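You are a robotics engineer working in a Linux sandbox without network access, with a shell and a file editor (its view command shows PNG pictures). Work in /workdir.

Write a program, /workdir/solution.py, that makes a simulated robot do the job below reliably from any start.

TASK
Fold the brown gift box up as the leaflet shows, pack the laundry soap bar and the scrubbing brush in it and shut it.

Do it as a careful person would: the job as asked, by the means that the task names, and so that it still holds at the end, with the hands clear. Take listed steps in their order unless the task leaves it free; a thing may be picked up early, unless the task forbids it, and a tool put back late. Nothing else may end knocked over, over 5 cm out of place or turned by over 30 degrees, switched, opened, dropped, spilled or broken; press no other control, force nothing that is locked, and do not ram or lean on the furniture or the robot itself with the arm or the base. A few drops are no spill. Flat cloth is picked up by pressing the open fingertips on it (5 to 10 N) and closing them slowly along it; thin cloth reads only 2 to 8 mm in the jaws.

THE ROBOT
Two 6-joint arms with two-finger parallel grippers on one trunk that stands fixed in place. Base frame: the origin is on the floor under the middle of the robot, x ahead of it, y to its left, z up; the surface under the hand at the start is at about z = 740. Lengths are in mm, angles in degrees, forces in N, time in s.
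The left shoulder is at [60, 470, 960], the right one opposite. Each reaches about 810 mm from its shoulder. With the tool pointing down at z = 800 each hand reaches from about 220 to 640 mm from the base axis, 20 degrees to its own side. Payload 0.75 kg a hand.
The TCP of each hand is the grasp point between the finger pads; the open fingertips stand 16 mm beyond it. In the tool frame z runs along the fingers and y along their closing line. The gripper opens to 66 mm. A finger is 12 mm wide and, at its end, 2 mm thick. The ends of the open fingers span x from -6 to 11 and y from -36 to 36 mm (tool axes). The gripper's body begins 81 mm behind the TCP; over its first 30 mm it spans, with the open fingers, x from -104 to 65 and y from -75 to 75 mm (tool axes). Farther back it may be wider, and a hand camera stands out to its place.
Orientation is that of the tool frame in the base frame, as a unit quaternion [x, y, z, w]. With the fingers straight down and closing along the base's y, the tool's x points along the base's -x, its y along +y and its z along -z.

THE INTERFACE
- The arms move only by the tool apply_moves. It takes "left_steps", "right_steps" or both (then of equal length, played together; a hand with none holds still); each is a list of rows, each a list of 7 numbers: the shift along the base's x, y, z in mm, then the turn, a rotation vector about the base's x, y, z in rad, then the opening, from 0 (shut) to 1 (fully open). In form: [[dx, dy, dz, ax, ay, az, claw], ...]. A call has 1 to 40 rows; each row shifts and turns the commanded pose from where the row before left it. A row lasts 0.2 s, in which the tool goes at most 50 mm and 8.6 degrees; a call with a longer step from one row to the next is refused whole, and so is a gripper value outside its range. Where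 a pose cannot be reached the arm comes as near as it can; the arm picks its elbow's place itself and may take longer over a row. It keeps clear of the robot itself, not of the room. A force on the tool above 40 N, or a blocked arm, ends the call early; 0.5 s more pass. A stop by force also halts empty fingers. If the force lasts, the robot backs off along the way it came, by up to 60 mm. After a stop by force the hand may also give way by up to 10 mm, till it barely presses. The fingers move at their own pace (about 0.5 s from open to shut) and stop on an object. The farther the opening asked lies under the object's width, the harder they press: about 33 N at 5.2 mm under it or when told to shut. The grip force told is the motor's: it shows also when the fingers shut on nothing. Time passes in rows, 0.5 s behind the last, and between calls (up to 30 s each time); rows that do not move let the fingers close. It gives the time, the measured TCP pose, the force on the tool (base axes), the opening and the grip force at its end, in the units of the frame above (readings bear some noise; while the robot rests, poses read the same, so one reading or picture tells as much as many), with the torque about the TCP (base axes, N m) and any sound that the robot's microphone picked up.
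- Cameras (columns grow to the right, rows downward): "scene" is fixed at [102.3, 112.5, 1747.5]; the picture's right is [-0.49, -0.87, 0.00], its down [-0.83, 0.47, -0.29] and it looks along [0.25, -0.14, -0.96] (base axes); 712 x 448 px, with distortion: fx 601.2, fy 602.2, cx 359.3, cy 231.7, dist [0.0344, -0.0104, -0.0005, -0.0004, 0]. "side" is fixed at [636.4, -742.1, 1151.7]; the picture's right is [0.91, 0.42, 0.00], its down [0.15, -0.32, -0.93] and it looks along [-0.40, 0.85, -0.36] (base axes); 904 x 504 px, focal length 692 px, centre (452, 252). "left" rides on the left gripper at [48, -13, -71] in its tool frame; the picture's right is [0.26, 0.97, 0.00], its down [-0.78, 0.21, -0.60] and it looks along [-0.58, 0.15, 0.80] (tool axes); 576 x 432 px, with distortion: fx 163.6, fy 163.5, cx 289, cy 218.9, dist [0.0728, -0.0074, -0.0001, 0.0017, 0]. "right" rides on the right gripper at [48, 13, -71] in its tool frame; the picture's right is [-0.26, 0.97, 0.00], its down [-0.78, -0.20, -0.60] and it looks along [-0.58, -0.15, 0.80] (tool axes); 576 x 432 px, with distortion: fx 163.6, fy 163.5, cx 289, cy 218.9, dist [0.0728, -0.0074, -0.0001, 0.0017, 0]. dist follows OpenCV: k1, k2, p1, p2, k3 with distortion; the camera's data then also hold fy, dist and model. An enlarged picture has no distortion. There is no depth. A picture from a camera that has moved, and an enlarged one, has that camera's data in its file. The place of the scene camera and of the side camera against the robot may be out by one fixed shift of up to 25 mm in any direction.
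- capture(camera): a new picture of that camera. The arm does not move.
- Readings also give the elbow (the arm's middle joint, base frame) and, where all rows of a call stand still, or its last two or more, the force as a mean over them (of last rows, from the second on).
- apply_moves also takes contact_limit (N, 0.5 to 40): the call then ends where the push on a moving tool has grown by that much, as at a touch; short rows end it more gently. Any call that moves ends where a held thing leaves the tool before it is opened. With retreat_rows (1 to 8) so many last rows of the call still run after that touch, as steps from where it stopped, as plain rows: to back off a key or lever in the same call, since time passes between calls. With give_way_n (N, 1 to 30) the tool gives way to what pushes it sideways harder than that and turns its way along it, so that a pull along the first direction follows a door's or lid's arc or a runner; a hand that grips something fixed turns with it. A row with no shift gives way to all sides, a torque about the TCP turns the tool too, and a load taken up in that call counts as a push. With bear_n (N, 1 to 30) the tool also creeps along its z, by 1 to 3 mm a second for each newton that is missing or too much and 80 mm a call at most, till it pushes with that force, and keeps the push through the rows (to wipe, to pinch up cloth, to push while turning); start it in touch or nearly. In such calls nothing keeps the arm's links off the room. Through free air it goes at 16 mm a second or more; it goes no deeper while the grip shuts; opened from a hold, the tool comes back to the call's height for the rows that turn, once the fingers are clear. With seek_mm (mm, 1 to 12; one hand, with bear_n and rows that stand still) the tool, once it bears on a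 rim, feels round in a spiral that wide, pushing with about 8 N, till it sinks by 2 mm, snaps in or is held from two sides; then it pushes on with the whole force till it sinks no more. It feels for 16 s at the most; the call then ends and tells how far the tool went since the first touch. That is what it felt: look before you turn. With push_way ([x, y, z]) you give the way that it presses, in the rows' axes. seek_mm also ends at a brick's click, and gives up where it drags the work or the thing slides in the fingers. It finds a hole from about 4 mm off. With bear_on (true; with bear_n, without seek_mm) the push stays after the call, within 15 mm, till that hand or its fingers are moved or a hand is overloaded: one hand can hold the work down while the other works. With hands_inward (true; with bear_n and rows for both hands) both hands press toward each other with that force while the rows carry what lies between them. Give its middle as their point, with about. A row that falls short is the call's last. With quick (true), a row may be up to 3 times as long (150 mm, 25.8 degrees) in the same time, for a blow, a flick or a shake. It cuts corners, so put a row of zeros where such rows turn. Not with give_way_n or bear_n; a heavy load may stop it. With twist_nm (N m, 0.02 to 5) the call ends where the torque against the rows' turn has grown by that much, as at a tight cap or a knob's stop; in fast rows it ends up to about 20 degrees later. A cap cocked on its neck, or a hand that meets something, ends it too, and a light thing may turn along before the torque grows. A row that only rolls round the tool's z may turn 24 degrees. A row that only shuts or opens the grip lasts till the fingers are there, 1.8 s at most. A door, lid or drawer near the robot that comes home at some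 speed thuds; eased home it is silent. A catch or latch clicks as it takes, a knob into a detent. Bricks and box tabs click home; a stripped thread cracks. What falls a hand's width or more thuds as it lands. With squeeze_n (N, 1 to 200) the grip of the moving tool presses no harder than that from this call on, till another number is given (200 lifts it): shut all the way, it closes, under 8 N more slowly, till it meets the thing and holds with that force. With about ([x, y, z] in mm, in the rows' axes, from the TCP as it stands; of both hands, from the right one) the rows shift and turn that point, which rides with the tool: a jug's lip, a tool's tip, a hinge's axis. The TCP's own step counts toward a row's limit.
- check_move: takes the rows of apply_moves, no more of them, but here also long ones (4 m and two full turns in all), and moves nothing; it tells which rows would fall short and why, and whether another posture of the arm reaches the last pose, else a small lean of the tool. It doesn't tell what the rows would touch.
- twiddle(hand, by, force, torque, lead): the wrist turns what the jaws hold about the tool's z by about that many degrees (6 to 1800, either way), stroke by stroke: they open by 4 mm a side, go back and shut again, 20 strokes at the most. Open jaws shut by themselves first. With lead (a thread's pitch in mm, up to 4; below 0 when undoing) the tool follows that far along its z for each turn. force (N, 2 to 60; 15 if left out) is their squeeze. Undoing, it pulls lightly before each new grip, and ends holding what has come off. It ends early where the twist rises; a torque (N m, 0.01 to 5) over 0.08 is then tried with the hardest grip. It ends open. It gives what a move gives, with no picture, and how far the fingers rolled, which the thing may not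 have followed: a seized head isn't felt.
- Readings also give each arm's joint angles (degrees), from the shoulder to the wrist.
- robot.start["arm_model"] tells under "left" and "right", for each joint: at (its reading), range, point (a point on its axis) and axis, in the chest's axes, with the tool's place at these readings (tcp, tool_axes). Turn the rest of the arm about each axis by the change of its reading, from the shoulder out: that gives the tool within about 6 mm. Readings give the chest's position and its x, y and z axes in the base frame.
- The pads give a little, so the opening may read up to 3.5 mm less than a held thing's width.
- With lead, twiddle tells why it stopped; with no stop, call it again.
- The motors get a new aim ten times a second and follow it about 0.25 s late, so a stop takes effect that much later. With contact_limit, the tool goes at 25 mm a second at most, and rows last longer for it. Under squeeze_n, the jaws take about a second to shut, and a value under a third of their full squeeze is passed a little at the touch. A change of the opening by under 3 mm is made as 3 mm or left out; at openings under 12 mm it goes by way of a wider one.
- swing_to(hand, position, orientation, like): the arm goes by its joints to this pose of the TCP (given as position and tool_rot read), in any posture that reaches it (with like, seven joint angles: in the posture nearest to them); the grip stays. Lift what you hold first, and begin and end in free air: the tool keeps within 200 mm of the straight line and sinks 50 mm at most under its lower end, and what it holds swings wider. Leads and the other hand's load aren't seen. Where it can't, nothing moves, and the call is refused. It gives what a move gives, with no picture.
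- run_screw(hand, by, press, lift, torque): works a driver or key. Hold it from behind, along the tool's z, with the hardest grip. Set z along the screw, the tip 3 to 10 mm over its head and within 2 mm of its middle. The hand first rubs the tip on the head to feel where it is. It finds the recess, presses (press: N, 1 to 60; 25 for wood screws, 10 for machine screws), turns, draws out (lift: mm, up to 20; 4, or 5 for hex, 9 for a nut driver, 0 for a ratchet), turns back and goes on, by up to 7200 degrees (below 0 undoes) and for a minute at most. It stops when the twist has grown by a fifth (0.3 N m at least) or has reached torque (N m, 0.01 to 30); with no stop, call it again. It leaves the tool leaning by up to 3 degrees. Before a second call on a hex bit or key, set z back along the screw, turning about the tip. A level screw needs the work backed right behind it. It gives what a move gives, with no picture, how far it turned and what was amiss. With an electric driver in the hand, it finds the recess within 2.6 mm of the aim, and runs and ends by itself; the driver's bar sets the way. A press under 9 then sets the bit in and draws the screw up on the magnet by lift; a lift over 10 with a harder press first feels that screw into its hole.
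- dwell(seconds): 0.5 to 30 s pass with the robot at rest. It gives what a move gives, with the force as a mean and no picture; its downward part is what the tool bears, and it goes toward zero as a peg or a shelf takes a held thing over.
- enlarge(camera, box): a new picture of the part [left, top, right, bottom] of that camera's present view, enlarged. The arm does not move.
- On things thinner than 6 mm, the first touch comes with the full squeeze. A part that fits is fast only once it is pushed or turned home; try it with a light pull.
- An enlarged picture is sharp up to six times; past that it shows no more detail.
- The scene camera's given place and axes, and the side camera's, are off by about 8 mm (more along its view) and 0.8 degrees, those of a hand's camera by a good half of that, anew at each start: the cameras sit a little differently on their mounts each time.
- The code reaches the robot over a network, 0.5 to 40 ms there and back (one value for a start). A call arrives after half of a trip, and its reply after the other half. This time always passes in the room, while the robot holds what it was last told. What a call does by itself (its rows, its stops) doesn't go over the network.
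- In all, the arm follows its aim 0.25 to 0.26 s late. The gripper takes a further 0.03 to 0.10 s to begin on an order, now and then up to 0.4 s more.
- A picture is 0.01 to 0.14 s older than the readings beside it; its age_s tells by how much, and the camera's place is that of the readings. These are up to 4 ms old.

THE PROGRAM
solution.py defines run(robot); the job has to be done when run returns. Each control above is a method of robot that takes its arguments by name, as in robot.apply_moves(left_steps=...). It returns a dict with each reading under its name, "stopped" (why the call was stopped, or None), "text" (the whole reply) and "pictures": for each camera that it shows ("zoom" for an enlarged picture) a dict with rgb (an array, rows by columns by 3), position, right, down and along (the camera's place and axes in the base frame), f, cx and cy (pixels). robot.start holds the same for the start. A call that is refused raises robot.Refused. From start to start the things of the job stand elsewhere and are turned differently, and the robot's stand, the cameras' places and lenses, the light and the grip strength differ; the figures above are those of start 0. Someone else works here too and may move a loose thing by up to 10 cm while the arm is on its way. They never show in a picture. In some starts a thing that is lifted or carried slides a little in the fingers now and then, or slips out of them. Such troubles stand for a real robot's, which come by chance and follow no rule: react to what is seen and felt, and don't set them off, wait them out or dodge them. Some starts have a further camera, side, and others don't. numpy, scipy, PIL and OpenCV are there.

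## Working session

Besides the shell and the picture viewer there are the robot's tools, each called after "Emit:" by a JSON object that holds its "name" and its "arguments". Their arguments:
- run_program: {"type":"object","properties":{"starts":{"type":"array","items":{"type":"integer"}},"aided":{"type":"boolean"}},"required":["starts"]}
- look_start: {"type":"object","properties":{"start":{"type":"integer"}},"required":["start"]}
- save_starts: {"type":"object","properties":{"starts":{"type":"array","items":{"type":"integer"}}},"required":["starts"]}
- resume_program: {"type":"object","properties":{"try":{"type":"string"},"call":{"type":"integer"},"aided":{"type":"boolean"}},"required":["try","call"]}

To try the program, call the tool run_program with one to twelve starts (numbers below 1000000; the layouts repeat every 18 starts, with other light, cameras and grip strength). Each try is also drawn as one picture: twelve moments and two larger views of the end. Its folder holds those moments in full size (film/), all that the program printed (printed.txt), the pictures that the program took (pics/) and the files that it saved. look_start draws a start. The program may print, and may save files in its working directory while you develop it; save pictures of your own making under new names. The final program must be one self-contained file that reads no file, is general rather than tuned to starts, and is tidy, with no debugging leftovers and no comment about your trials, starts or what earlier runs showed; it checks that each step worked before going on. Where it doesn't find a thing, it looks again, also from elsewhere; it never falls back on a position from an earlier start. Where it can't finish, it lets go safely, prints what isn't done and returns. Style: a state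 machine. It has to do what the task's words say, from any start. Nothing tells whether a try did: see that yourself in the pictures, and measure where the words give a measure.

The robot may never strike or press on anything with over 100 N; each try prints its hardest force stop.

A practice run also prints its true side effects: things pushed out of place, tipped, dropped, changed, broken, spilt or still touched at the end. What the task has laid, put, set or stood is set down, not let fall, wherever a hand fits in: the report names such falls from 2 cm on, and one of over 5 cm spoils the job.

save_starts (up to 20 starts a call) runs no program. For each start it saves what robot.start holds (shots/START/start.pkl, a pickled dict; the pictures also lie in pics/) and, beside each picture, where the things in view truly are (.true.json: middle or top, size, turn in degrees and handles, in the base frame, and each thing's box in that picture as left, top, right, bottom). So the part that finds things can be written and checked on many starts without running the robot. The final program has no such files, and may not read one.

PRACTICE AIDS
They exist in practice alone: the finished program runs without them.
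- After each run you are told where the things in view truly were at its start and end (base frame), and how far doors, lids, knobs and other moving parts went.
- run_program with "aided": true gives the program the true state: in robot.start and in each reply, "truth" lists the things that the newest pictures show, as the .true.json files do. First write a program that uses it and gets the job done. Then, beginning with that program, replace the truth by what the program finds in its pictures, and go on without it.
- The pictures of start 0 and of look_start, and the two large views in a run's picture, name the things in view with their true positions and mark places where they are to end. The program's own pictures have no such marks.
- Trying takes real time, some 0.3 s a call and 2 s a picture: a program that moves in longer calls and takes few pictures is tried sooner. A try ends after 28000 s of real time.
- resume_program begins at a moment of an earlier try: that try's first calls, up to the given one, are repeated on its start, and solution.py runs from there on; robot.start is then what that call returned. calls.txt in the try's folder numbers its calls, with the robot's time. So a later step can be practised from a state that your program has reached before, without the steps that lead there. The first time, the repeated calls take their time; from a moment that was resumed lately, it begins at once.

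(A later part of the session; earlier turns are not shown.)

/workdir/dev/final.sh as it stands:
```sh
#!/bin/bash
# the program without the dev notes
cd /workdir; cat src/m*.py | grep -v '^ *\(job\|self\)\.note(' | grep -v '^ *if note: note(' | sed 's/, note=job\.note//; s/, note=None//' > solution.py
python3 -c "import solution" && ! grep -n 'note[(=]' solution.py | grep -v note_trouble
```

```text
truly, at the end (base frame, mm): brown gift box middle [343.0, -58.0, 741.0], turned -8.0 degrees; laundry soap bar middle [379.0, -57.0, 757.0], turned -100.0 degrees; brown gift box inside top [343.0, -56.0, 743.0], turned -8.0 degrees; scrubbing brush middle [312.0, -47.0, 758.0], turned -98.0 degrees; brown gift box left back ear middle [292.0, 24.0, 770.0], turned to 89.9 degrees (shut 90.0, open 0.0); brown gift box wall top middle [332.0, -131.0, 798.0], turned to 90.6 degrees (shut 90.0, open 0.0); brown gift box left front ear middle [271.0, -122.0, 770.0], turned to 89.6 degrees (shut 90.0, open 0.0); brown gift box back wall middle [354.0, 19.0, 770.0], turned to 88.0 degrees (shut 90.0, open 0.0); brown gift box left lid wing middle [258.0, -41.0, 773.0], turned to 91.0 degrees (shut 90.0, open 0.0); brown gift box front wall middle [332.0, -134.0, 770.0], turned to 89.5 degrees (shut 90.0, open 0.0); brown gift box left side middle [252.0, -45.0, 770.0], turned to 90.6 degrees (shut 90.0, open 0.0); brown gift box inner wall middle [333.0, -127.0, 770.0], turned to 88.7 degrees (shut 90.0, open 0.0); brown gift box lid middle [344.0, -51.0, 795.0], turned to 94.7 degrees (shut 90.0, open 0.0); brown gift box lid flap middle [333.0, -122.0, 768.0], turned to 85.1 degrees (shut 90.0, open 0.0); brown gift box right front ear middle [394.0, -139.0, 770.0], turned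 to 89.6 degrees (shut 90.0, open 0.0); brown gift box right back ear middle [415.0, 6.0, 770.0], turned to 89.6 degrees (shut 90.0, open 0.0)
truly, parts that move: brown gift box back wall turns from 90 (shut) to 0 (open) degrees: -0 at the start, -1.4 to 90.5 on the way, 88 at the end; brown gift box front wall turns from 90 (shut) to 0 (open) degrees: -0 at the start, -0 to 90.5 on the way, 89.5 at the end; brown gift box right side turns from 90 (shut) to 0 (open) degrees: -0 at the start, -0 to 159.2 on the way, 89.7 at the end; brown gift box left side turns from 90 (shut) to 0 (open) degrees: -0 at the start, -0 to 160.1 on the way, 90.6 at the end; brown gift box wall top turns from 90 (shut) to 0 (open) degrees: -0 at the start, -0.7 to 98.2 on the way, 90.6 at the end; brown gift box right back ear turns from 90 (shut) to 0 (open) degrees: 0 at the start, -71.5 to 172 on the way, 89.6 at the end; brown gift box right front ear turns from 90 (shut) to 0 (open) degrees: -0 at the start, -66.3 to 172 on the way, 89.6 at the end; brown gift box left back ear turns from 90 (shut) to 0 (open) degrees: 0 at the start, -74.5 to 172 on the way, 89.9 at the end

start 164: the program ran to its end; ended at 1206 s after 869 calls; force stops 0; side effects: none; picture: runs/088_start164/film.png
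truly, at the start (base frame, mm): brown gift box middle [441.0, 229.0, 741.0], turned 59.0 degrees; laundry soap bar middle [592.0, -75.0, 754.0], turned 164.0 degrees; brown gift box inside top [439.0, 230.0, 743.0], turned 59.0 degrees; scrubbing brush middle [432.0, -23.0, 755.0], turned -107.0 degrees; brown gift box back wall middle [350.0, 283.0, 741.0], turned to -0.0 degrees (shut 90.0, open 0.0); brown gift box right side middle [503.0, 332.0, 741.0], turned to -0.0 degrees (shut 90.0, open 0.0); brown gift box right back ear middle [414.0, 385.0, 741.0], turned to 0.0 degrees (shut 90.0, open 0.0); brown gift box front wall middle [531.0, 175.0, 741.0], turned to -0.0 degrees (shut 90.0, open 0.0); leaflet middle [576.0, 490.0, 873.0], turned -43.0 degrees; brown gift box lid middle [265.0, 335.0, 741.0], turned to 0.0 degrees (shut 90.0, open 0.0); brown gift box left side middle [379.0, 126.0, 741.0], turned to 0.0 degrees (shut 90.0, open 0.0); brown gift box left back ear middle [291.0, 179.0, 741.0], turned to 0.0 degrees (shut 90.0, open 0.0); brown gift box right front ear middle [590.0, 280.0, 741.0], turned to -0.0 degrees (shut 90.0, open 0.0); brown gift box right lid wing middle [318.0, 430.0, 741.0], turned to 0.0 degrees (shut 90.0, open 0.0); brown gift box wall top middle [558.0, 159.0, 741.0], turned to -0.0 degrees (shut 90.0, open 0.0); brown gift box left front ear middle [467.0, 74.0, 741.0], turned to -0.0 degrees (shut 90.0, open 0.0)
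truly, at the end (base frame, mm): brown gift box middle [421.0, 51.0, 741.0], turned -22.0 degrees; laundry soap bar middle [458.0, 44.0, 757.0], turned -111.0 degrees; scrubbing brush middle [398.0, 70.0, 758.0], turned -112.0 degrees; brown gift box wall top middle [394.0, -17.0, 798.0], turned to 91.1 degrees (shut 90.0, open 0.0); brown gift box left back ear middle [391.0, 142.0, 770.0], turned to 89.5 degrees (shut 90.0, open 0.0); brown gift box left lid wing middle [343.0, 87.0, 773.0], turned to 91.5 degrees (shut 90.0, open 0.0); brown gift box left side middle [336.0, 85.0, 770.0], turned to 90.2 degrees (shut 90.0, open 0.0); brown gift box left front ear middle [337.0, 5.0, 770.0], turned to 89.6 degrees (shut 90.0, open 0.0); brown gift box front wall middle [393.0, -21.0, 770.0], turned to 89.5 degrees (shut 90.0, open 0.0); brown gift box inner wall middle [396.0, -14.0, 770.0], turned to 88.2 degrees (shut 90.0, open 0.0); brown gift box lid flap middle [397.0, -10.0, 768.0], turned to 85.1 degrees (shut 90.0, open 0.0); brown gift box lid middle [424.0, 57.0, 795.0], turned to 94.7 degrees (shut 90.0, open 0.0); brown gift box right front ear middle [452.0, -40.0, 769.0], turned to 89.6 degrees (shut 90.0, open 0.0); brown gift box back wall middle [450.0, 123.0, 770.0], turned to 87.9 degrees (shut 90.0, open 0.0); brown gift box right back ear middle [506.0, 96.0, 769.0], turned to 89.5 degrees (shut 90.0, open 0.0); brown gift box right lid wing middle [503.0, 23.0, 773.0], turned to 91.7 degrees (shut 90.0, open 0.0)
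truly, parts that move: brown gift box back wall turns from 90 (shut) to 0 (open) degrees: -0 at the start, -1.4 to 90.4 on the way, 87.9 at the end; brown gift box right side turns from 90 (shut) to 0 (open) degrees: -0 at the start, -0 to 162 on the way, 91 at the end; brown gift box right back ear turns from 90 (shut) to 0 (open) degrees: 0 at the start, -76.1 to 172 on the way, 89.5 at the end; brown gift box front wall turns from 90 (shut) to 0 (open) degrees: -0 at the start, -0.1 to 90.6 on the way, 89.5 at the end; brown gift box lid turns from 90 (shut) to 0 (open) degrees: 0 at the start, -0.7 to 94.7 on the way, 94.7 at the end; brown gift box left side turns from 90 (shut) to 0 (open) degrees: 0 at the start, 0 to 161.2 on the way, 90.2 at the end; brown gift box left back ear turns from 90 (shut) to 0 (open) degrees: 0 at the start, -77.7 to 172 on the way, 89.5 at the end; brown gift box right front ear turns from 90 (shut) to 0 (open) degrees: -0 at the start, -76.2 to 172 on the way, 89.6 at the end

start 147: the program ran to its end; ended at 1185 s after 883 calls; force stops 0; side effects: none; picture: runs/088_start147/film.png
truly, at the start (base frame, mm): brown gift box middle [429.0, 33.0, 741.0], turned -4.0 degrees; laundry soap bar middle [600.0, -265.0, 754.0], turned 159.0 degrees; brown gift box inside top [429.0, 35.0, 743.0], turned -4.0 degrees; scrubbing brush middle [469.0, -245.0, 755.0], turned -35.0 degrees; brown gift box left side middle [309.0, 41.0, 741.0], turned to 0.0 degrees (shut 90.0, open 0.0); brown gift box inner wall middle [418.0, -135.0, 741.0], turned to -0.0 degrees (shut 90.0, open 0.0); brown gift box left back ear middle [315.0, 143.0, 741.0], turned to 0.0 degrees (shut 90.0, open 0.0); brown gift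 box wall top middle [420.0, -104.0, 741.0], turned to -0.0 degrees (shut 90.0, open 0.0); brown gift box back wall middle [435.0, 138.0, 741.0], turned to -0.0 degrees (shut 90.0, open 0.0); brown gift box left front ear middle [302.0, -62.0, 741.0], turned to -0.0 degrees (shut 90.0, open 0.0); brown gift box front wall middle [422.0, -72.0, 741.0], turned to -0.0 degrees (shut 90.0, open 0.0); brown gift box left lid wing middle [333.0, 248.0, 741.0], turned to 0.0 degrees (shut 90.0, open 0.0); brown gift box right side middle [548.0, 25.0, 741.0], turned to -0.0 degrees (shut 90.0, open 0.0); brown gift box right front ear middle [542.0, -77.0, 741.0], turned to -0.0 degrees (shut 90.0, open 0.0); brown gift box lid middle [442.0, 238.0, 741.0], turned to 0.0 degrees (shut 90.0, open 0.0); brown gift box right back ear middle [555.0, 128.0, 741.0], turned to 0.0 degrees (shut 90.0, open 0.0)
truly, at the end (base frame, mm): brown gift box middle [400.0, 3.0, 741.0], turned -40.0 degrees; laundry soap bar middle [428.0, -17.0, 757.0], turned -130.0 degrees; brown gift box inside top [401.0, 5.0, 743.0], turned -40.0 degrees; scrubbing brush middle [377.0, 26.0, 758.0], turned 51.0 degrees; brown gift box wall top middle [352.0, -53.0, 799.0], turned to 88.9 degrees (shut 90.0, open 0.0); brown gift box left lid wing middle [338.0, 62.0, 773.0], turned to 94.6 degrees (shut 90.0, open 0.0); brown gift box left side middle [331.0, 62.0, 770.0], turned to 91.2 degrees (shut 90.0, open 0.0); brown gift box front wall middle [350.0, -55.0, 770.0], turned to 89.5 degrees (shut 90.0, open 0.0); brown gift box left back ear middle [401.0, 99.0, 769.0], turned to 89.5 degrees (shut 90.0, open 0.0); brown gift box inner wall middle [354.0, -50.0, 771.0], turned to 90.4 degrees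 (shut 90.0, open 0.0); brown gift box right front ear middle [399.0, -93.0, 770.0], turned to 89.6 degrees (shut 90.0, open 0.0); brown gift box lid flap middle [357.0, -46.0, 768.0], turned to 85.1 degrees (shut 90.0, open 0.0); brown gift box left front ear middle [305.0, -13.0, 769.0], turned to 89.6 degrees (shut 90.0, open 0.0); brown gift box lid middle [404.0, 9.0, 795.0], turned to 94.7 degrees (shut 90.0, open 0.0); brown gift box back wall middle [450.0, 62.0, 770.0], turned to 87.9 degrees (shut 90.0, open 0.0); brown gift box right lid wing middle [468.0, -48.0, 773.0], turned to 94.4 degrees (shut 90.0, open 0.0)
truly, parts that move: brown gift box left side turns from 90 (shut) to 0 (open) degrees: 0 at the start, 0 to 160.8 on the way, 91.2 at the end; brown gift box inner wall turns from 90 (shut) to 0 (open) degrees: -0 at the start, -0.2 to 110.4 on the way, 90.4 at the end; brown gift box left back ear turns from 90 (shut) to 0 (open) degrees: 0 at the start, -76.8 to 172 on the way, 89.5 at the end; brown gift box wall top turns from 90 (shut) to 0 (open) degrees: -0 at the start, -0.3 to 92.3 on the way, 88.9 at the end; brown gift box back wall turns from 90 (shut) to 0 (open) degrees: -0 at the start, -6.4 to 90.6 on the way, 87.9 at the end; brown gift box left front ear turns from 90 (shut) to 0 (open) degrees: -0 at the start, -76.9 to 172 on the way, 89.6 at the end; brown gift box front wall turns from 90 (shut) to 0 (open) degrees: -0 at the start, -0.1 to 90.6 on the way, 89.5 at the end; brown gift box left lid wing turns from 90 (shut) to 0 (open) degrees: 0 at the start, 0 to 172 on the way, 94.6 at the end

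start 148: the program ran to its end; ended at 1071 s after 786 calls; force stops 0; side effects: none; picture: runs/088_start148/film.png
truly, at the start (base frame, mm): brown gift box middle [490.0, 21.0, 741.0], turned 4.0 degrees; laundry soap bar middle [438.0, -277.0, 754.0], turned -160.0 degrees; brown gift box inside top [490.0, 23.0, 743.0], turned 4.0 degrees; scrubbing brush middle [594.0, -252.0, 755.0], turned 152.0 degrees; brown gift box left side middle [370.0, 13.0, 741.0], turned to 0.0 degrees (shut 90.0, open 0.0); brown gift box left back ear middle [363.0, 115.0, 741.0], turned to 0.0 degrees (shut 90.0, open 0.0); brown gift box left front ear middle [378.0, -90.0, 741.0], turned to -0.0 degrees (shut 90.0, open 0.0); brown gift box back wall middle [483.0, 126.0, 741.0], turned to -0.0 degrees (shut 90.0, open 0.0); brown gift box inner wall middle [502.0, -147.0, 741.0], turned to -0.0 degrees (shut 90.0, open 0.0); brown gift box left lid wing middle [367.0, 222.0, 741.0], turned to 0.0 degrees (shut 90.0, open 0.0); brown gift box front wall middle [498.0, -84.0, 741.0], turned to -0.0 degrees (shut 90.0, open 0.0); brown gift box wall top middle [500.0, -116.0, 741.0], turned to -0.0 degrees (shut 90.0, open 0.0); brown gift box lid middle [476.0, 226.0, 741.0], turned to 0.0 degrees (shut 90.0, open 0.0); brown gift box right side middle [610.0, 29.0, 741.0], turned to -0.0 degrees (shut 90.0, open 0.0); brown gift box right back ear middle [603.0, 132.0, 741.0], turned to 0.0 degrees (shut 90.0, open 0.0); brown gift box right front ear middle [617.0, -73.0, 741.0], turned to -0.0 degrees (shut 90.0, open 0.0)
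truly, at the end (base frame, mm): brown gift box middle [432.0, 5.0, 741.0], turned -29.0 degrees; laundry soap bar middle [460.0, -14.0, 757.0], turned -117.0 degrees; brown gift box inside top [433.0, 6.0, 743.0], turned -29.0 degrees; scrubbing brush middle [401.0, 21.0, 758.0], turned -118.0 degrees; brown gift box wall top middle [397.0, -60.0, 798.0], turned to 94.3 degrees (shut 90.0, open 0.0); brown gift box left lid wing middle [359.0, 50.0, 773.0], turned to 93.2 degrees (shut 90.0, open 0.0); brown gift box left side middle [353.0, 49.0, 770.0], turned to 91.2 degrees (shut 90.0, open 0.0); brown gift box left back ear middle [414.0, 99.0, 769.0], turned to 89.5 degrees (shut 90.0, open 0.0); brown gift box front wall middle [395.0, -62.0, 770.0], turned to 89.5 degrees (shut 90.0, open 0.0); brown gift box left front ear middle [343.0, -30.0, 769.0], turned to 89.6 degrees (shut 90.0, open 0.0); brown gift box inner wall middle [398.0, -56.0, 770.0], turned to 85.0 degrees (shut 90.0, open 0.0); brown gift box lid flap middle [401.0, -52.0, 768.0], turned to 85.1 degrees (shut 90.0, open 0.0); brown gift box lid middle [436.0, 11.0, 795.0], turned to 94.7 degrees (shut 90.0, open 0.0); brown gift box right front ear middle [450.0, -89.0, 769.0], turned to 89.6 degrees (shut 90.0, open 0.0); brown gift box back wall middle [470.0, 73.0, 770.0], turned to 87.9 degrees (shut 90.0, open 0.0); brown gift box right lid wing middle [509.0, -33.0, 773.0], turned to 93.6 degrees (shut 90.0, open 0.0)
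truly, parts that move: brown gift box left side turns from 90 (shut) to 0 (open) degrees: 0 at the start, 0 to 161.1 on the way, 91.2 at the end; brown gift box left back ear turns from 90 (shut) to 0 (open) degrees: 0 at the start, -77.7 to 172 on the way, 89.5 at the end; brown gift box left front ear turns from 90 (shut) to 0 (open) degrees: -0 at the start, -77.7 to 172 on the way, 89.6 at the end; brown gift box back wall turns from 90 (shut) to 0 (open) degrees: -0 at the start, -1.5 to 90.4 on the way, 87.9 at the end; brown gift box inner wall turns from 90 (shut) to 0 (open) degrees: -0 at the start, -0 to 108.8 on the way, 85 at the end; brown gift box left lid wing turns from 90 (shut) to 0 (open) degrees: 0 at the start, 0 to 172 on the way, 93.2 at the end; brown gift box front wall turns from 90 (shut) to 0 (open) degrees: -0 at the start, -0.2 to 90.5 on the way, 89.5 at the end; brown gift box wall top turns from 90 (shut) to 0 (open) degrees: -0 at the start, -0.6 to 97.6 on the way, 94.3 at the end

start 152: the program ran to its end; ended at 1018 s after 774 calls; force stops 0; side effects: none; picture: runs/088_start152/film.png
truly, at the start (base frame, mm): brown gift box middle [372.0, -11.0, 741.0], turned -12.0 degrees; laundry soap bar middle [309.0, -365.0, 754.0], turned -177.0 degrees; brown gift box inside top [372.0, -9.0, 743.0], turned -12.0 degrees; scrubbing brush middle [487.0, -254.0, 755.0], turned -123.0 degrees; brown gift box left side middle [254.0, 15.0, 741.0], turned to 0.0 degrees (shut 90.0, open 0.0); brown gift box left front ear middle [233.0, -86.0, 741.0], turned to -0.0 degrees (shut 90.0, open 0.0); brown gift box left back ear middle [276.0, 115.0, 741.0], turned to 0.0 degrees (shut 90.0, open 0.0);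 brown gift box front wall middle [350.0, -114.0, 741.0], turned to -0.0 degrees (shut 90.0, open 0.0); brown gift box back wall middle [394.0, 92.0, 741.0], turned to -0.0 degrees (shut 90.0, open 0.0); brown gift box wall top middle [343.0, -145.0, 741.0], turned to -0.0 degrees (shut 90.0, open 0.0); brown gift box inner wall middle [336.0, -176.0, 741.0], turned to -0.0 degrees (shut 90.0, open 0.0); brown gift box right side middle [489.0, -36.0, 741.0], turned to -0.0 degrees (shut 90.0, open 0.0); brown gift box left lid wing middle [310.0, 216.0, 741.0], turned to 0.0 degrees (shut 90.0, open 0.0); brown gift box right front ear middle [468.0, -136.0, 741.0], turned to -0.0 degrees (shut 90.0, open 0.0); brown gift box lid middle [415.0, 190.0, 741.0], turned to 0.0 degrees (shut 90.0, open 0.0); brown gift box right back ear middle [511.0, 64.0, 741.0], turned to 0.0 degrees (shut 90.0, open 0.0)
truly, at the end (base frame, mm): brown gift box middle [349.0, 5.0, 741.0], turned -29.0 degrees; laundry soap bar middle [387.0, 1.0, 757.0], turned -118.0 degrees; brown gift box inside top [350.0, 6.0, 743.0], turned -29.0 degrees; scrubbing brush middle [322.0, 24.0, 758.0], turned -120.0 degrees; brown gift box wall top middle [313.0, -59.0, 798.0], turned to 92.0 degrees (shut 90.0, open 0.0); brown gift box left back ear middle [331.0, 99.0, 770.0], turned to 89.5 degrees (shut 90.0, open 0.0); brown gift box left lid wing middle [276.0, 51.0, 773.0], turned to 92.9 degrees (shut 90.0, open 0.0); brown gift box left side middle [269.0, 50.0, 770.0], turned to 90.1 degrees (shut 90.0, open 0.0); brown gift box front wall middle [311.0, -62.0, 770.0], turned to 89.5 degrees (shut 90.0, open 0.0); brown gift box inner wall middle [315.0, -56.0, 770.0], turned to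 87.3 degrees (shut 90.0, open 0.0); brown gift box left front ear middle [259.0, -29.0, 770.0], turned to 89.6 degrees (shut 90.0, open 0.0); brown gift box lid flap middle [317.0, -52.0, 768.0], turned to 85.1 degrees (shut 90.0, open 0.0); brown gift box right front ear middle [366.0, -89.0, 769.0], turned to 89.6 degrees (shut 90.0, open 0.0); brown gift box lid middle [352.0, 11.0, 795.0], turned to 94.7 degrees (shut 90.0, open 0.0); brown gift box back wall middle [387.0, 72.0, 770.0], turned to 87.9 degrees (shut 90.0, open 0.0); brown gift box right lid wing middle [425.0, -33.0, 773.0], turned to 95.7 degrees (shut 90.0, open 0.0)
truly, parts that move: brown gift box left side turns from 90 (shut) to 0 (open) degrees: 0 at the start, 0 to 161.2 on the way, 90.1 at the end; brown gift box left front ear turns from 90 (shut) to 0 (open) degrees: -0 at the start, -78.1 to 172 on the way, 89.6 at the end; brown gift box left back ear turns from 90 (shut) to 0 (open) degrees: 0 at the start, -78 to 172 on the way, 89.5 at the end; brown gift box front wall turns from 90 (shut) to 0 (open) degrees: -0 at the start, -0.1 to 90.6 on the way, 89.5 at the end; brown gift box back wall turns from 90 (shut) to 0 (open) degrees: -0 at the start, -1.1 to 90.5 on the way, 87.9 at the end; brown gift box wall top turns from 90 (shut) to 0 (open) degrees: -0 at the start, -0.2 to 97.3 on the way, 92 at the end; brown gift box inner wall turns from 90 (shut) to 0 (open) degrees: -0 at the start, -0 to 110.2 on the way, 87.3 at the end; brown gift box right side turns from 90 (shut) to 0 (open) degrees: -0 at the start, -0 to 159.1 on the way, 91.2 at the end

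start 156: the program ran to its end; ended at 1045 s after 741 calls; force stops 0; side effects: none; picture: runs/088_start156/film.png
truly, at the start (base frame, mm): brown gift box middle [440.0, 101.0, 741.0], turned -1.0 degrees; laundry soap bar middle [421.0, -251.0, 754.0], turned -123.0 degrees; brown gift box inside top [440.0, 103.0, 743.0], turned -1.0 degrees; scrubbing brush middle [598.0, -252.0, 755.0], turned 65.0 degrees; brown gift box left side middle [320.0, 104.0, 741.0], turned to 0.0 degrees (shut 90.0, open 0.0); brown gift box left back ear middle [323.0, 206.0, 741.0], turned to 0.0 degrees (shut 90.0, open 0.0); brown gift box left front ear middle [318.0, 1.0, 741.0], turned to -0.0 degrees (shut 90.0, open 0.0); brown gift box back wall middle [443.0, 207.0, 741.0], turned to -0.0 degrees (shut 90.0, open 0.0); brown gift box front wall middle [438.0, -4.0, 741.0], turned to -0.0 degrees (shut 90.0, open 0.0); brown gift box left lid wing middle [336.0, 312.0, 741.0], turned to 0.0 degrees (shut 90.0, open 0.0); brown gift box wall top middle [437.0, -36.0, 741.0], turned to -0.0 degrees (shut 90.0, open 0.0); brown gift box lid middle [445.0, 306.0, 741.0], turned to 0.0 degrees (shut 90.0, open 0.0); brown gift box inner wall middle [437.0, -67.0, 741.0], turned to -0.0 degrees (shut 90.0, open 0.0); brown gift box right side middle [560.0, 99.0, 741.0], turned to -0.0 degrees (shut 90.0, open 0.0); brown gift box right back ear middle [562.0, 201.0, 741.0], turned to 0.0 degrees (shut 90.0, open 0.0); brown gift box right front ear middle [558.0, -4.0, 741.0], turned to -0.0 degrees (shut 90.0, open 0.0)
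truly, at the end (base frame, mm): brown gift box middle [397.0, 11.0, 741.0], turned -39.0 degrees; laundry soap bar middle [431.0, 1.0, 757.0], turned -129.0 degrees; brown gift box inside top [398.0, 13.0, 743.0], turned -39.0 degrees; scrubbing brush middle [384.0, 46.0, 758.0], turned 49.0 degrees; brown gift box wall top middle [350.0, -45.0, 798.0], turned to 91.0 degrees (shut 90.0, open 0.0); brown gift box left lid wing middle [334.0, 69.0, 773.0], turned to 94.6 degrees (shut 90.0, open 0.0); brown gift box left side middle [327.0, 69.0, 770.0], turned to 91.3 degrees (shut 90.0, open 0.0); brown gift box front wall middle [348.0, -48.0, 770.0], turned to 89.5 degrees (shut 90.0, open 0.0); brown gift box left back ear middle [396.0, 107.0, 769.0], turned to 89.5 degrees (shut 90.0, open 0.0); brown gift box inner wall middle [353.0, -42.0, 770.0], turned to 88.2 degrees (shut 90.0, open 0.0); brown gift box right front ear middle [398.0, -84.0, 769.0], turned to 89.6 degrees (shut 90.0, open 0.0); brown gift box lid flap middle [356.0, -39.0, 768.0], turned to 85.1 degrees (shut 90.0, open 0.0); brown gift box left front ear middle [303.0, -6.0, 769.0], turned to 89.6 degrees (shut 90.0, open 0.0); brown gift box lid middle [402.0, 17.0, 795.0], turned to 94.7 degrees (shut 90.0, open 0.0); brown gift box back wall middle [447.0, 71.0, 770.0], turned to 87.9 degrees (shut 90.0, open 0.0); brown gift box right lid wing middle [466.0, -39.0, 773.0], turned to 96.0 degrees (shut 90.0, open 0.0)
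truly, parts that move: brown gift box left side turns from 90 (shut) to 0 (open) degrees: 0 at the start, 0 to 161.3 on the way, 91.3 at the end; brown gift box left back ear turns from 90 (shut) to 0 (open) degrees: 0 at the start, -78.3 to 172 on the way, 89.5 at the end; brown gift box left front ear turns from 90 (shut) to 0 (open) degrees: -0 at the start, -77.5 to 172 on the way, 89.6 at the end; brown gift box back wall turns from 90 (shut) to 0 (open) degrees: -0 at the start, -1.4 to 90.4 on the way, 87.9 at the end; brown gift box front wall turns from 90 (shut) to 0 (open) degrees: -0 at the start, -0.3 to 90.6 on the way, 89.5 at the end; brown gift box left lid wing turns from 90 (shut) to 0 (open) degrees: 0 at the start, 0 to 172 on the way, 94.6 at the end; brown gift box wall top turns from 90 (shut) to 0 (open) degrees: -0 at the start, -0.7 to 96.7 on the way, 91 at the end; brown gift box lid turns from 90 (shut) to 0 (open) degrees: 0 at the start, -0.7 to 94.7 on the way, 94.7 at the end

start 163: the program ran to its end; ended at 1106 s after 813 calls; force stops 1, the hardest at 40 N; side effects: none; picture: runs/088_start163/film.png
truly, at the start (base frame, mm): brown gift box middle [353.0, 105.0, 741.0], turned 32.0 degrees; laundry soap bar middle [486.0, -139.0, 754.0], turned 98.0 degrees; brown gift box inside top [352.0, 107.0, 743.0], turned 32.0 degrees; scrubbing brush middle [595.0, -108.0, 755.0], turned -58.0 degrees; brown gift box back wall middle [297.0, 195.0, 741.0], turned to -0.0 degrees (shut 90.0, open 0.0); brown gift box left back ear middle [196.0, 129.0, 741.0], turned to 0.0 degrees (shut 90.0, open 0.0); brown gift box left side middle [251.0, 42.0, 741.0], turned to -0.0 degrees (shut 90.0, open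 0.0); brown gift box right back ear middle [400.0, 256.0, 741.0], turned to 0.0 degrees (shut 90.0, open 0.0); brown gift box right side middle [455.0, 169.0, 741.0], turned to -0.0 degrees (shut 90.0, open 0.0); brown gift box lid middle [244.0, 280.0, 741.0], turned to 0.0 degrees (shut 90.0, open 0.0); brown gift box front wall middle [408.0, 16.0, 741.0], turned to -0.0 degrees (shut 90.0, open 0.0); brown gift box left lid wing middle [150.0, 225.0, 741.0], turned to 0.0 degrees (shut 90.0, open 0.0); brown gift box right lid wing middle [334.0, 340.0, 741.0], turned to 0.0 degrees (shut 90.0, open 0.0); brown gift box wall top middle [425.0, -11.0, 741.0], turned to -0.0 degrees (shut 90.0, open 0.0); brown gift box left front ear middle [305.0, -45.0, 741.0], turned to -0.0 degrees (shut 90.0, open 0.0); brown gift box right front ear middle [509.0, 82.0, 741.0], turned to -0.0 degrees (shut 90.0, open 0.0)
truly, at the end (base frame, mm): brown gift box middle [397.0, 41.0, 741.0], turned -22.0 degrees; laundry soap bar middle [429.0, 32.0, 757.0], turned 68.0 degrees; brown gift box inside top [398.0, 43.0, 743.0], turned -22.0 degrees; scrubbing brush middle [368.0, 49.0, 758.0], turned -112.0 degrees; brown gift box wall top middle [369.0, -27.0, 799.0], turned to 87.8 degrees (shut 90.0, open 0.0); brown gift box left back ear middle [368.0, 133.0, 770.0], turned to 89.5 degrees (shut 90.0, open 0.0); brown gift box left lid wing middle [321.0, 78.0, 773.0], turned to 95.3 degrees (shut 90.0, open 0.0); brown gift box left side middle [313.0, 76.0, 770.0], turned to 89.8 degrees (shut 90.0, open 0.0); brown gift box front wall middle [368.0, -30.0, 770.0], turned to 89.5 degrees (shut 90.0, open 0.0); brown gift box left front ear middle [312.0, -3.0, 770.0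], turned to 89.6 degrees (shut 90.0, open 0.0); brown gift box inner wall middle [371.0, -23.0, 771.0], turned to 91.5 degrees (shut 90.0, open 0.0); brown gift box lid flap middle [373.0, -19.0, 768.0], turned to 85.1 degrees (shut 90.0, open 0.0); brown gift box lid middle [400.0, 48.0, 795.0], turned to 94.7 degrees (shut 90.0, open 0.0); brown gift box back wall middle [427.0, 113.0, 770.0], turned to 87.9 degrees (shut 90.0, open 0.0); brown gift box right front ear middle [427.0, -50.0, 770.0], turned to 89.6 degrees (shut 90.0, open 0.0); brown gift box right back ear middle [483.0, 85.0, 770.0], turned to 89.6 degrees (shut 90.0, open 0.0)
truly, parts that move: brown gift box back wall turns from 90 (shut) to 0 (open) degrees: -0 at the start, -2.2 to 90.5 on the way, 87.9 at the end; brown gift box left back ear turns from 90 (shut) to 0 (open) degrees: 0 at the start, -76.7 to 172 on the way, 89.5 at the end; brown gift box left side turns from 90 (shut) to 0 (open) degrees: -0 at the start, -0 to 160.8 on the way, 89.8 at the end; brown gift box right back ear turns from 90 (shut) to 0 (open) degrees: 0 at the start, -78.7 to 172 on the way, 89.6 at the end; brown gift box right side turns from 90 (shut) to 0 (open) degrees: -0 at the start, -0 to 161.3 on the way, 89.3 at the end; brown gift box lid turns from 90 (shut) to 0 (open) degrees: 0 at the start, -1 to 94.7 on the way, 94.7 at the end; brown gift box front wall turns from 90 (shut) to 0 (open) degrees: -0 at the start, -0.1 to 90.6 on the way, 89.5 at the end; brown gift box left lid wing turns from 90 (shut) to 0 (open) degrees: 0 at the start, 0 to 172 on the way, 95.3 at the end
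```

```bash
cd /workdir && grep -E 'TROUBLE|Not done' runs/088_start*/printed.txt | head -20; dev/final.sh; cmp solution.py solution_final_e87.py && echo same; wc solution.py
```

```text
runs/088_start158/printed.txt:   TROUBLE the other hand cannot get at the ridge t=750 #526 (389,-30,9) iw=109
runs/088_start158/printed.txt:   TROUBLE the other hand cannot get at the ridge t=788 #558 (389,-35,8) wt=70
runs/088_start163/printed.txt:   TROUBLE stopped in row 2 (left hand): the force on the tool passed its limit at 40 N (the readings are from after the  t=326 #259 (401,111,41) ls=73 lfe=164 lbe=-15
runs/088_start171/printed.txt:   TROUBLE the box is not where it was t=436 #322 (440,-7,179) 
runs/088_start171/printed.txt:   TROUBLE the soap bar has been moved t=1009 #758 (399,2,-140) 
runs/088_start171/printed.txt:   TROUBLE no free way for the arms t=1104 #831 (399,2,-140) bw=26 brush=601,-256,854,117,4
runs/088_start171/printed.txt:   TROUBLE the brush has been moved t=1122 #846 (399,2,-140) 
runs/088_start171/printed.txt:   TROUBLE the brush has been moved t=1150 #867 (437,22,162) 
same
  2872  16867 141880 solution.py
```

Emit:
{"name": "run_program", "arguments": {"starts": [180,181,182,183,184,185,186,187,188,189,190,191]}}

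```text
start 180: the program ran to its end; ended at 1032 s after 750 calls; force stops 0; side effects: none; picture: runs/089_start180/film.png
truly, at the start (base frame, mm): brown gift box middle [335.0, 76.0, 741.0], turned -25.0 degrees; laundry soap bar middle [299.0, -271.0, 754.0], turned 88.0 degrees; brown gift box inside top [335.0, 78.0, 743.0], turned -25.0 degrees; scrubbing brush middle [428.0, -247.0, 755.0], turned -18.0 degrees; brown gift box back wall middle [380.0, 172.0, 741.0], turned to -0.0 degrees (shut 90.0, open 0.0); brown gift box left side middle [226.0, 128.0, 741.0], turned to -0.0 degrees (shut 90.0, open 0.0); brown gift box right side middle [443.0, 25.0, 741.0], turned to -0.0 degrees (shut 90.0, open 0.0); brown gift box front wall middle [290.0, -19.0, 741.0], turned to -0.0 degrees (shut 90.0, open 0.0); brown gift box left back ear middle [270.0, 220.0, 741.0], turned to 0.0 degrees (shut 90.0, open 0.0); brown gift box right back ear middle [487.0, 118.0, 741.0], turned to 0.0 degrees (shut 90.0, open 0.0); brown gift box wall top middle [276.0, -48.0, 741.0], turned to -0.0 degrees (shut 90.0, open 0.0); brown gift box left front ear middle [182.0, 35.0, 741.0], turned to -0.0 degrees (shut 90.0, open 0.0); brown gift box right front ear middle [399.0, -68.0, 741.0], turned to -0.0 degrees (shut 90.0, open 0.0); brown gift box lid middle [422.0, 262.0, 741.0], turned to 0.0 degrees (shut 90.0, open 0.0); brown gift box inner wall middle [263.0, -76.0, 741.0], turned to -0.0 degrees (shut 90.0, open 0.0); brown gift box left lid wing middle [325.0, 311.0, 741.0], turned to 0.0 degrees (shut 90.0, open 0.0)
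truly, at the end (base frame, mm): brown gift box middle [325.0, -26.0, 741.0], turned -26.0 degrees; laundry soap bar middle [359.0, -27.0, 757.0], turned -117.0 degrees; brown gift box inside top [325.0, -24.0, 743.0], turned -26.0 degrees; scrubbing brush middle [295.0, 9.0, 758.0], turned -114.0 degrees; brown gift box wall top middle [293.0, -92.0, 798.0], turned to 92.3 degrees (shut 90.0, open 0.0); brown gift box left back ear middle [302.0, 67.0, 769.0], turned to 89.5 degrees (shut 90.0, open 0.0); brown gift box left lid wing middle [250.0, 16.0, 773.0], turned to 92.8 degrees (shut 90.0, open 0.0); brown gift box left side middle [243.0, 14.0, 770.0], turned to 91.3 degrees (shut 90.0, open 0.0); brown gift box front wall middle [291.0, -95.0, 770.0], turned to 89.5 degrees (shut 90.0, open 0.0); brown gift box inner wall middle [294.0, -88.0, 770.0], turned to 86.9 degrees (shut 90.0, open 0.0); brown gift box left front ear middle [237.0, -65.0, 769.0], turned to 89.6 degrees (shut 90.0, open 0.0); brown gift box lid flap middle [296.0, -84.0, 768.0], turned to 85.1 degrees (shut 90.0, open 0.0); brown gift box right front ear middle [349.0, -119.0, 770.0], turned to 89.6 degrees (shut 90.0, open 0.0); brown gift box lid middle [328.0, -19.0, 795.0], turned to 94.7 degrees (shut 90.0, open 0.0); brown gift box back wall middle [359.0, 44.0, 770.0], turned to 87.9 degrees (shut 90.0, open 0.0); brown gift box right back ear middle [413.0, 13.0, 770.0], turned to 89.5 degrees (shut 90.0, open 0.0)
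truly, parts that move: brown gift box back wall turns from 90 (shut) to 0 (open) degrees: -0 at the start, -1.2 to 90.5 on the way, 87.9 at the end; brown gift box left side turns from 90 (shut) to 0 (open) degrees: -0 at the start, -0 to 159.6 on the way, 91.3 at the end; brown gift box right side turns from 90 (shut) to 0 (open) degrees: -0 at the start, -0 to 159.3 on the way, 89.7 at the end; brown gift box front wall turns from 90 (shut) to 0 (open) degrees: -0 at the start, -0.1 to 90.6 on the way, 89.5 at the end; brown gift box left back ear turns from 90 (shut) to 0 (open) degrees: 0 at the start, -72.7 to 172 on the way, 89.5 at the end; brown gift box right back ear turns from 90 (shut) to 0 (open) degrees: 0 at the start, -72.1 to 172 on the way, 89.5 at the end; brown gift box wall top turns from 90 (shut) to 0 (open) degrees: -0 at the start, -0.1 to 97.3 on the way, 92.3 at the end; brown gift box left front ear turns from 90 (shut) to 0 (open) degrees: -0 at the start, -70 to 172 on the way, 89.6 at the end
The box is folded, packed and shut.

start 181: the program ran to its end; ended at 1240 s after 895 calls; force stops 0; side effects: none; picture: runs/089_start181/film.png
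truly, at the start (base frame, mm): brown gift box middle [353.0, 105.0, 741.0], turned 32.0 degrees; laundry soap bar middle [486.0, -139.0, 754.0], turned 98.0 degrees; brown gift box inside top [352.0, 107.0, 743.0], turned 32.0 degrees; scrubbing brush middle [595.0, -107.0, 755.0], turned -58.0 degrees; brown gift box back wall middle [297.0, 195.0, 741.0], turned to -0.0 degrees (shut 90.0, open 0.0); brown gift box left back ear middle [196.0, 129.0, 741.0], turned to 0.0 degrees (shut 90.0, open 0.0); brown gift box left side middle [251.0, 42.0, 741.0], turned to -0.0 degrees (shut 90.0, open 0.0); brown gift box right back ear middle [400.0, 256.0, 741.0], turned to 0.0 degrees (shut 90.0, open 0.0); brown gift box right side middle [454.0, 169.0, 741.0], turned to -0.0 degrees (shut 90.0, open 0.0); brown gift box lid middle [244.0, 280.0, 741.0], turned to 0.0 degrees (shut 90.0, open 0.0); brown gift box front wall middle [408.0, 16.0, 741.0], turned to -0.0 degrees (shut 90.0, open 0.0); brown gift box left lid wing middle [150.0, 225.0, 741.0], turned to 0.0 degrees (shut 90.0, open 0.0); brown gift box right lid wing middle [334.0, 340.0, 741.0], turned to 0.0 degrees (shut 90.0, open 0.0); brown gift box wall top middle [425.0, -11.0, 741.0], turned to -0.0 degrees (shut 90.0, open 0.0); brown gift box left front ear middle [305.0, -45.0, 741.0], turned to -0.0 degrees (shut 90.0, open 0.0); brown gift box right front ear middle [509.0, 82.0, 741.0], turned to -0.0 degrees (shut 90.0, open 0.0)
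truly, at the end (base frame, mm): brown gift box middle [355.0, 24.0, 741.0], turned -170.0 degrees; laundry soap bar middle [325.0, 33.0, 757.0], turned 100.0 degrees; brown gift box inside top [356.0, 22.0, 743.0], turned -170.0 degrees; scrubbing brush middle [395.0, 29.0, 758.0], turned -79.0 degrees; brown gift box right lid wing middle [273.0, -5.0, 831.0], turned to 92.3 degrees (shut 90.0, open 0.0); brown gift box lid flap middle [349.0, 59.0, 913.0], turned to -15.9 degrees (shut 90.0, open 0.0); brown gift box lid middle [361.0, -7.0, 845.0], turned to 56.8 degrees (shut 90.0, open 0.0); brown gift box right back ear middle [307.0, -60.0, 770.0], turned to 89.5 degrees (shut 90.0, open 0.0); brown gift box right side middle [265.0, 8.0, 770.0], turned to 90.2 degrees (shut 90.0, open 0.0); brown gift box back wall middle [370.0, -56.0, 770.0], turned to 81.8 degrees (shut 90.0, open 0.0); brown gift box left lid wing middle [442.0, 25.0, 831.0], turned to 95.2 degrees (shut 90.0, open 0.0); brown gift box wall top middle [342.0, 96.0, 798.0], turned to 93.2 degrees (shut 90.0, open 0.0); brown gift box left back ear middle [430.0, -38.0, 770.0], turned to 89.1 degrees (shut 90.0, open 0.0); brown gift box right front ear middle [281.0, 85.0, 770.0], turned to 89.6 degrees (shut 90.0, open 0.0); brown gift box front wall middle [342.0, 99.0, 770.0], turned to 89.5 degrees (shut 90.0, open 0.0); brown gift box inner wall middle [343.0, 92.0, 770.0], turned to 86.1 degrees (shut 90.0, open 0.0)
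truly, parts that move: brown gift box back wall turns from 90 (shut) to 0 (open) degrees: -0 at the start, -1.5 to 90.5 on the way, 81.8 at the end; brown gift box left back ear turns from 90 (shut) to 0 (open) degrees: 0 at the start, -74.7 to 172 on the way, 89.1 at the end; brown gift box left side turns from 90 (shut) to 0 (open) degrees: -0 at the start, -0 to 160.3 on the way, 89.8 at the end; brown gift box right back ear turns from 90 (shut) to 0 (open) degrees: 0 at the start, -78.9 to 172 on the way, 89.5 at the end; brown gift box right side turns from 90 (shut) to 0 (open) degrees: -0 at the start, -0 to 161.5 on the way, 90.2 at the end; brown gift box lid turns from 90 (shut) to 0 (open) degrees: 0 at the start, -0.8 to 95.4 on the way, 56.8 at the end; brown gift box front wall turns from 90 (shut) to 0 (open) degrees: -0 at the start, -0.1 to 90.5 on the way, 89.5 at the end; brown gift box left lid wing turns from 90 (shut) to 0 (open) degrees: 0 at the start, 0 to 172 on the way, 95.2 at the end
Not done: shut the lid; see that the lid stays shut. Last trouble: the box is not to be seen

start 182: the program ran to its end; ended at 1160 s after 830 calls; force stops 0; side effects: none; picture: runs/089_start182/film.png
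truly, at the start (base frame, mm): brown gift box middle [441.0, 229.0, 741.0], turned 59.0 degrees; laundry soap bar middle [592.0, -75.0, 754.0], turned 164.0 degrees; brown gift box inside top [439.0, 230.0, 743.0], turned 59.0 degrees; scrubbing brush middle [432.0, -23.0, 755.0], turned -107.0 degrees; leaflet middle [576.0, 490.0, 873.0], turned -43.0 degrees; brown gift box right back ear middle [414.0, 385.0, 741.0], turned to 0.0 degrees (shut 90.0, open 0.0); brown gift box right side middle [503.0, 332.0, 741.0], turned to -0.0 degrees (shut 90.0, open 0.0); brown gift box back wall middle [350.0, 283.0, 741.0], turned to -0.0 degrees (shut 90.0, open 0.0); brown gift box right lid wing middle [318.0, 430.0, 741.0], turned to 0.0 degrees (shut 90.0, open 0.0); brown gift box right front ear middle [590.0, 280.0, 741.0], turned to -0.0 degrees (shut 90.0, open 0.0); brown gift box lid middle [265.0, 335.0, 741.0], turned to 0.0 degrees (shut 90.0, open 0.0); brown gift box front wall middle [531.0, 175.0, 741.0], turned to -0.0 degrees (shut 90.0, open 0.0); brown gift box wall top middle [558.0, 159.0, 741.0], turned to -0.0 degrees (shut 90.0, open 0.0); brown gift box left front ear middle [467.0, 74.0, 741.0], turned to -0.0 degrees (shut 90.0, open 0.0); brown gift box left back ear middle [291.0, 179.0, 741.0], turned to 0.0 degrees (shut 90.0, open 0.0); brown gift box left side middle [379.0, 126.0, 741.0], turned to 0.0 degrees (shut 90.0, open 0.0)
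truly, at the end (base frame, mm): brown gift box middle [419.0, 35.0, 741.0], turned -21.0 degrees; laundry soap bar middle [457.0, 30.0, 757.0], turned -110.0 degrees; scrubbing brush middle [391.0, 43.0, 758.0], turned -111.0 degrees; brown gift box wall top middle [393.0, -34.0, 798.0], turned to 91.6 degrees (shut 90.0, open 0.0); brown gift box left back ear middle [387.0, 126.0, 770.0], turned to 89.5 degrees (shut 90.0, open 0.0); brown gift box left lid wing middle [340.0, 70.0, 773.0], turned to 91.8 degrees (shut 90.0, open 0.0); brown gift box left side middle [333.0, 67.0, 770.0], turned to 90.1 degrees (shut 90.0, open 0.0); brown gift box left front ear middle [335.0, -12.0, 770.0], turned to 89.6 degrees (shut 90.0, open 0.0); brown gift box front wall middle [392.0, -37.0, 770.0], turned to 89.5 degrees (shut 90.0, open 0.0); brown gift box inner wall middle [394.0, -30.0, 770.0], turned to 87.7 degrees (shut 90.0, open 0.0); brown gift box lid flap middle [396.0, -26.0, 768.0], turned to 85.1 degrees (shut 90.0, open 0.0); brown gift box lid middle [421.0, 42.0, 795.0], turned to 94.7 degrees (shut 90.0, open 0.0); brown gift box back wall middle [447.0, 107.0, 770.0], turned to 87.9 degrees (shut 90.0, open 0.0); brown gift box right front ear middle [451.0, -56.0, 770.0], turned to 89.6 degrees (shut 90.0, open 0.0); brown gift box right back ear middle [503.0, 82.0, 770.0], turned to 89.5 degrees (shut 90.0, open 0.0); brown gift box right lid wing middle [502.0, 8.0, 773.0], turned to 91.0 degrees (shut 90.0, open 0.0)
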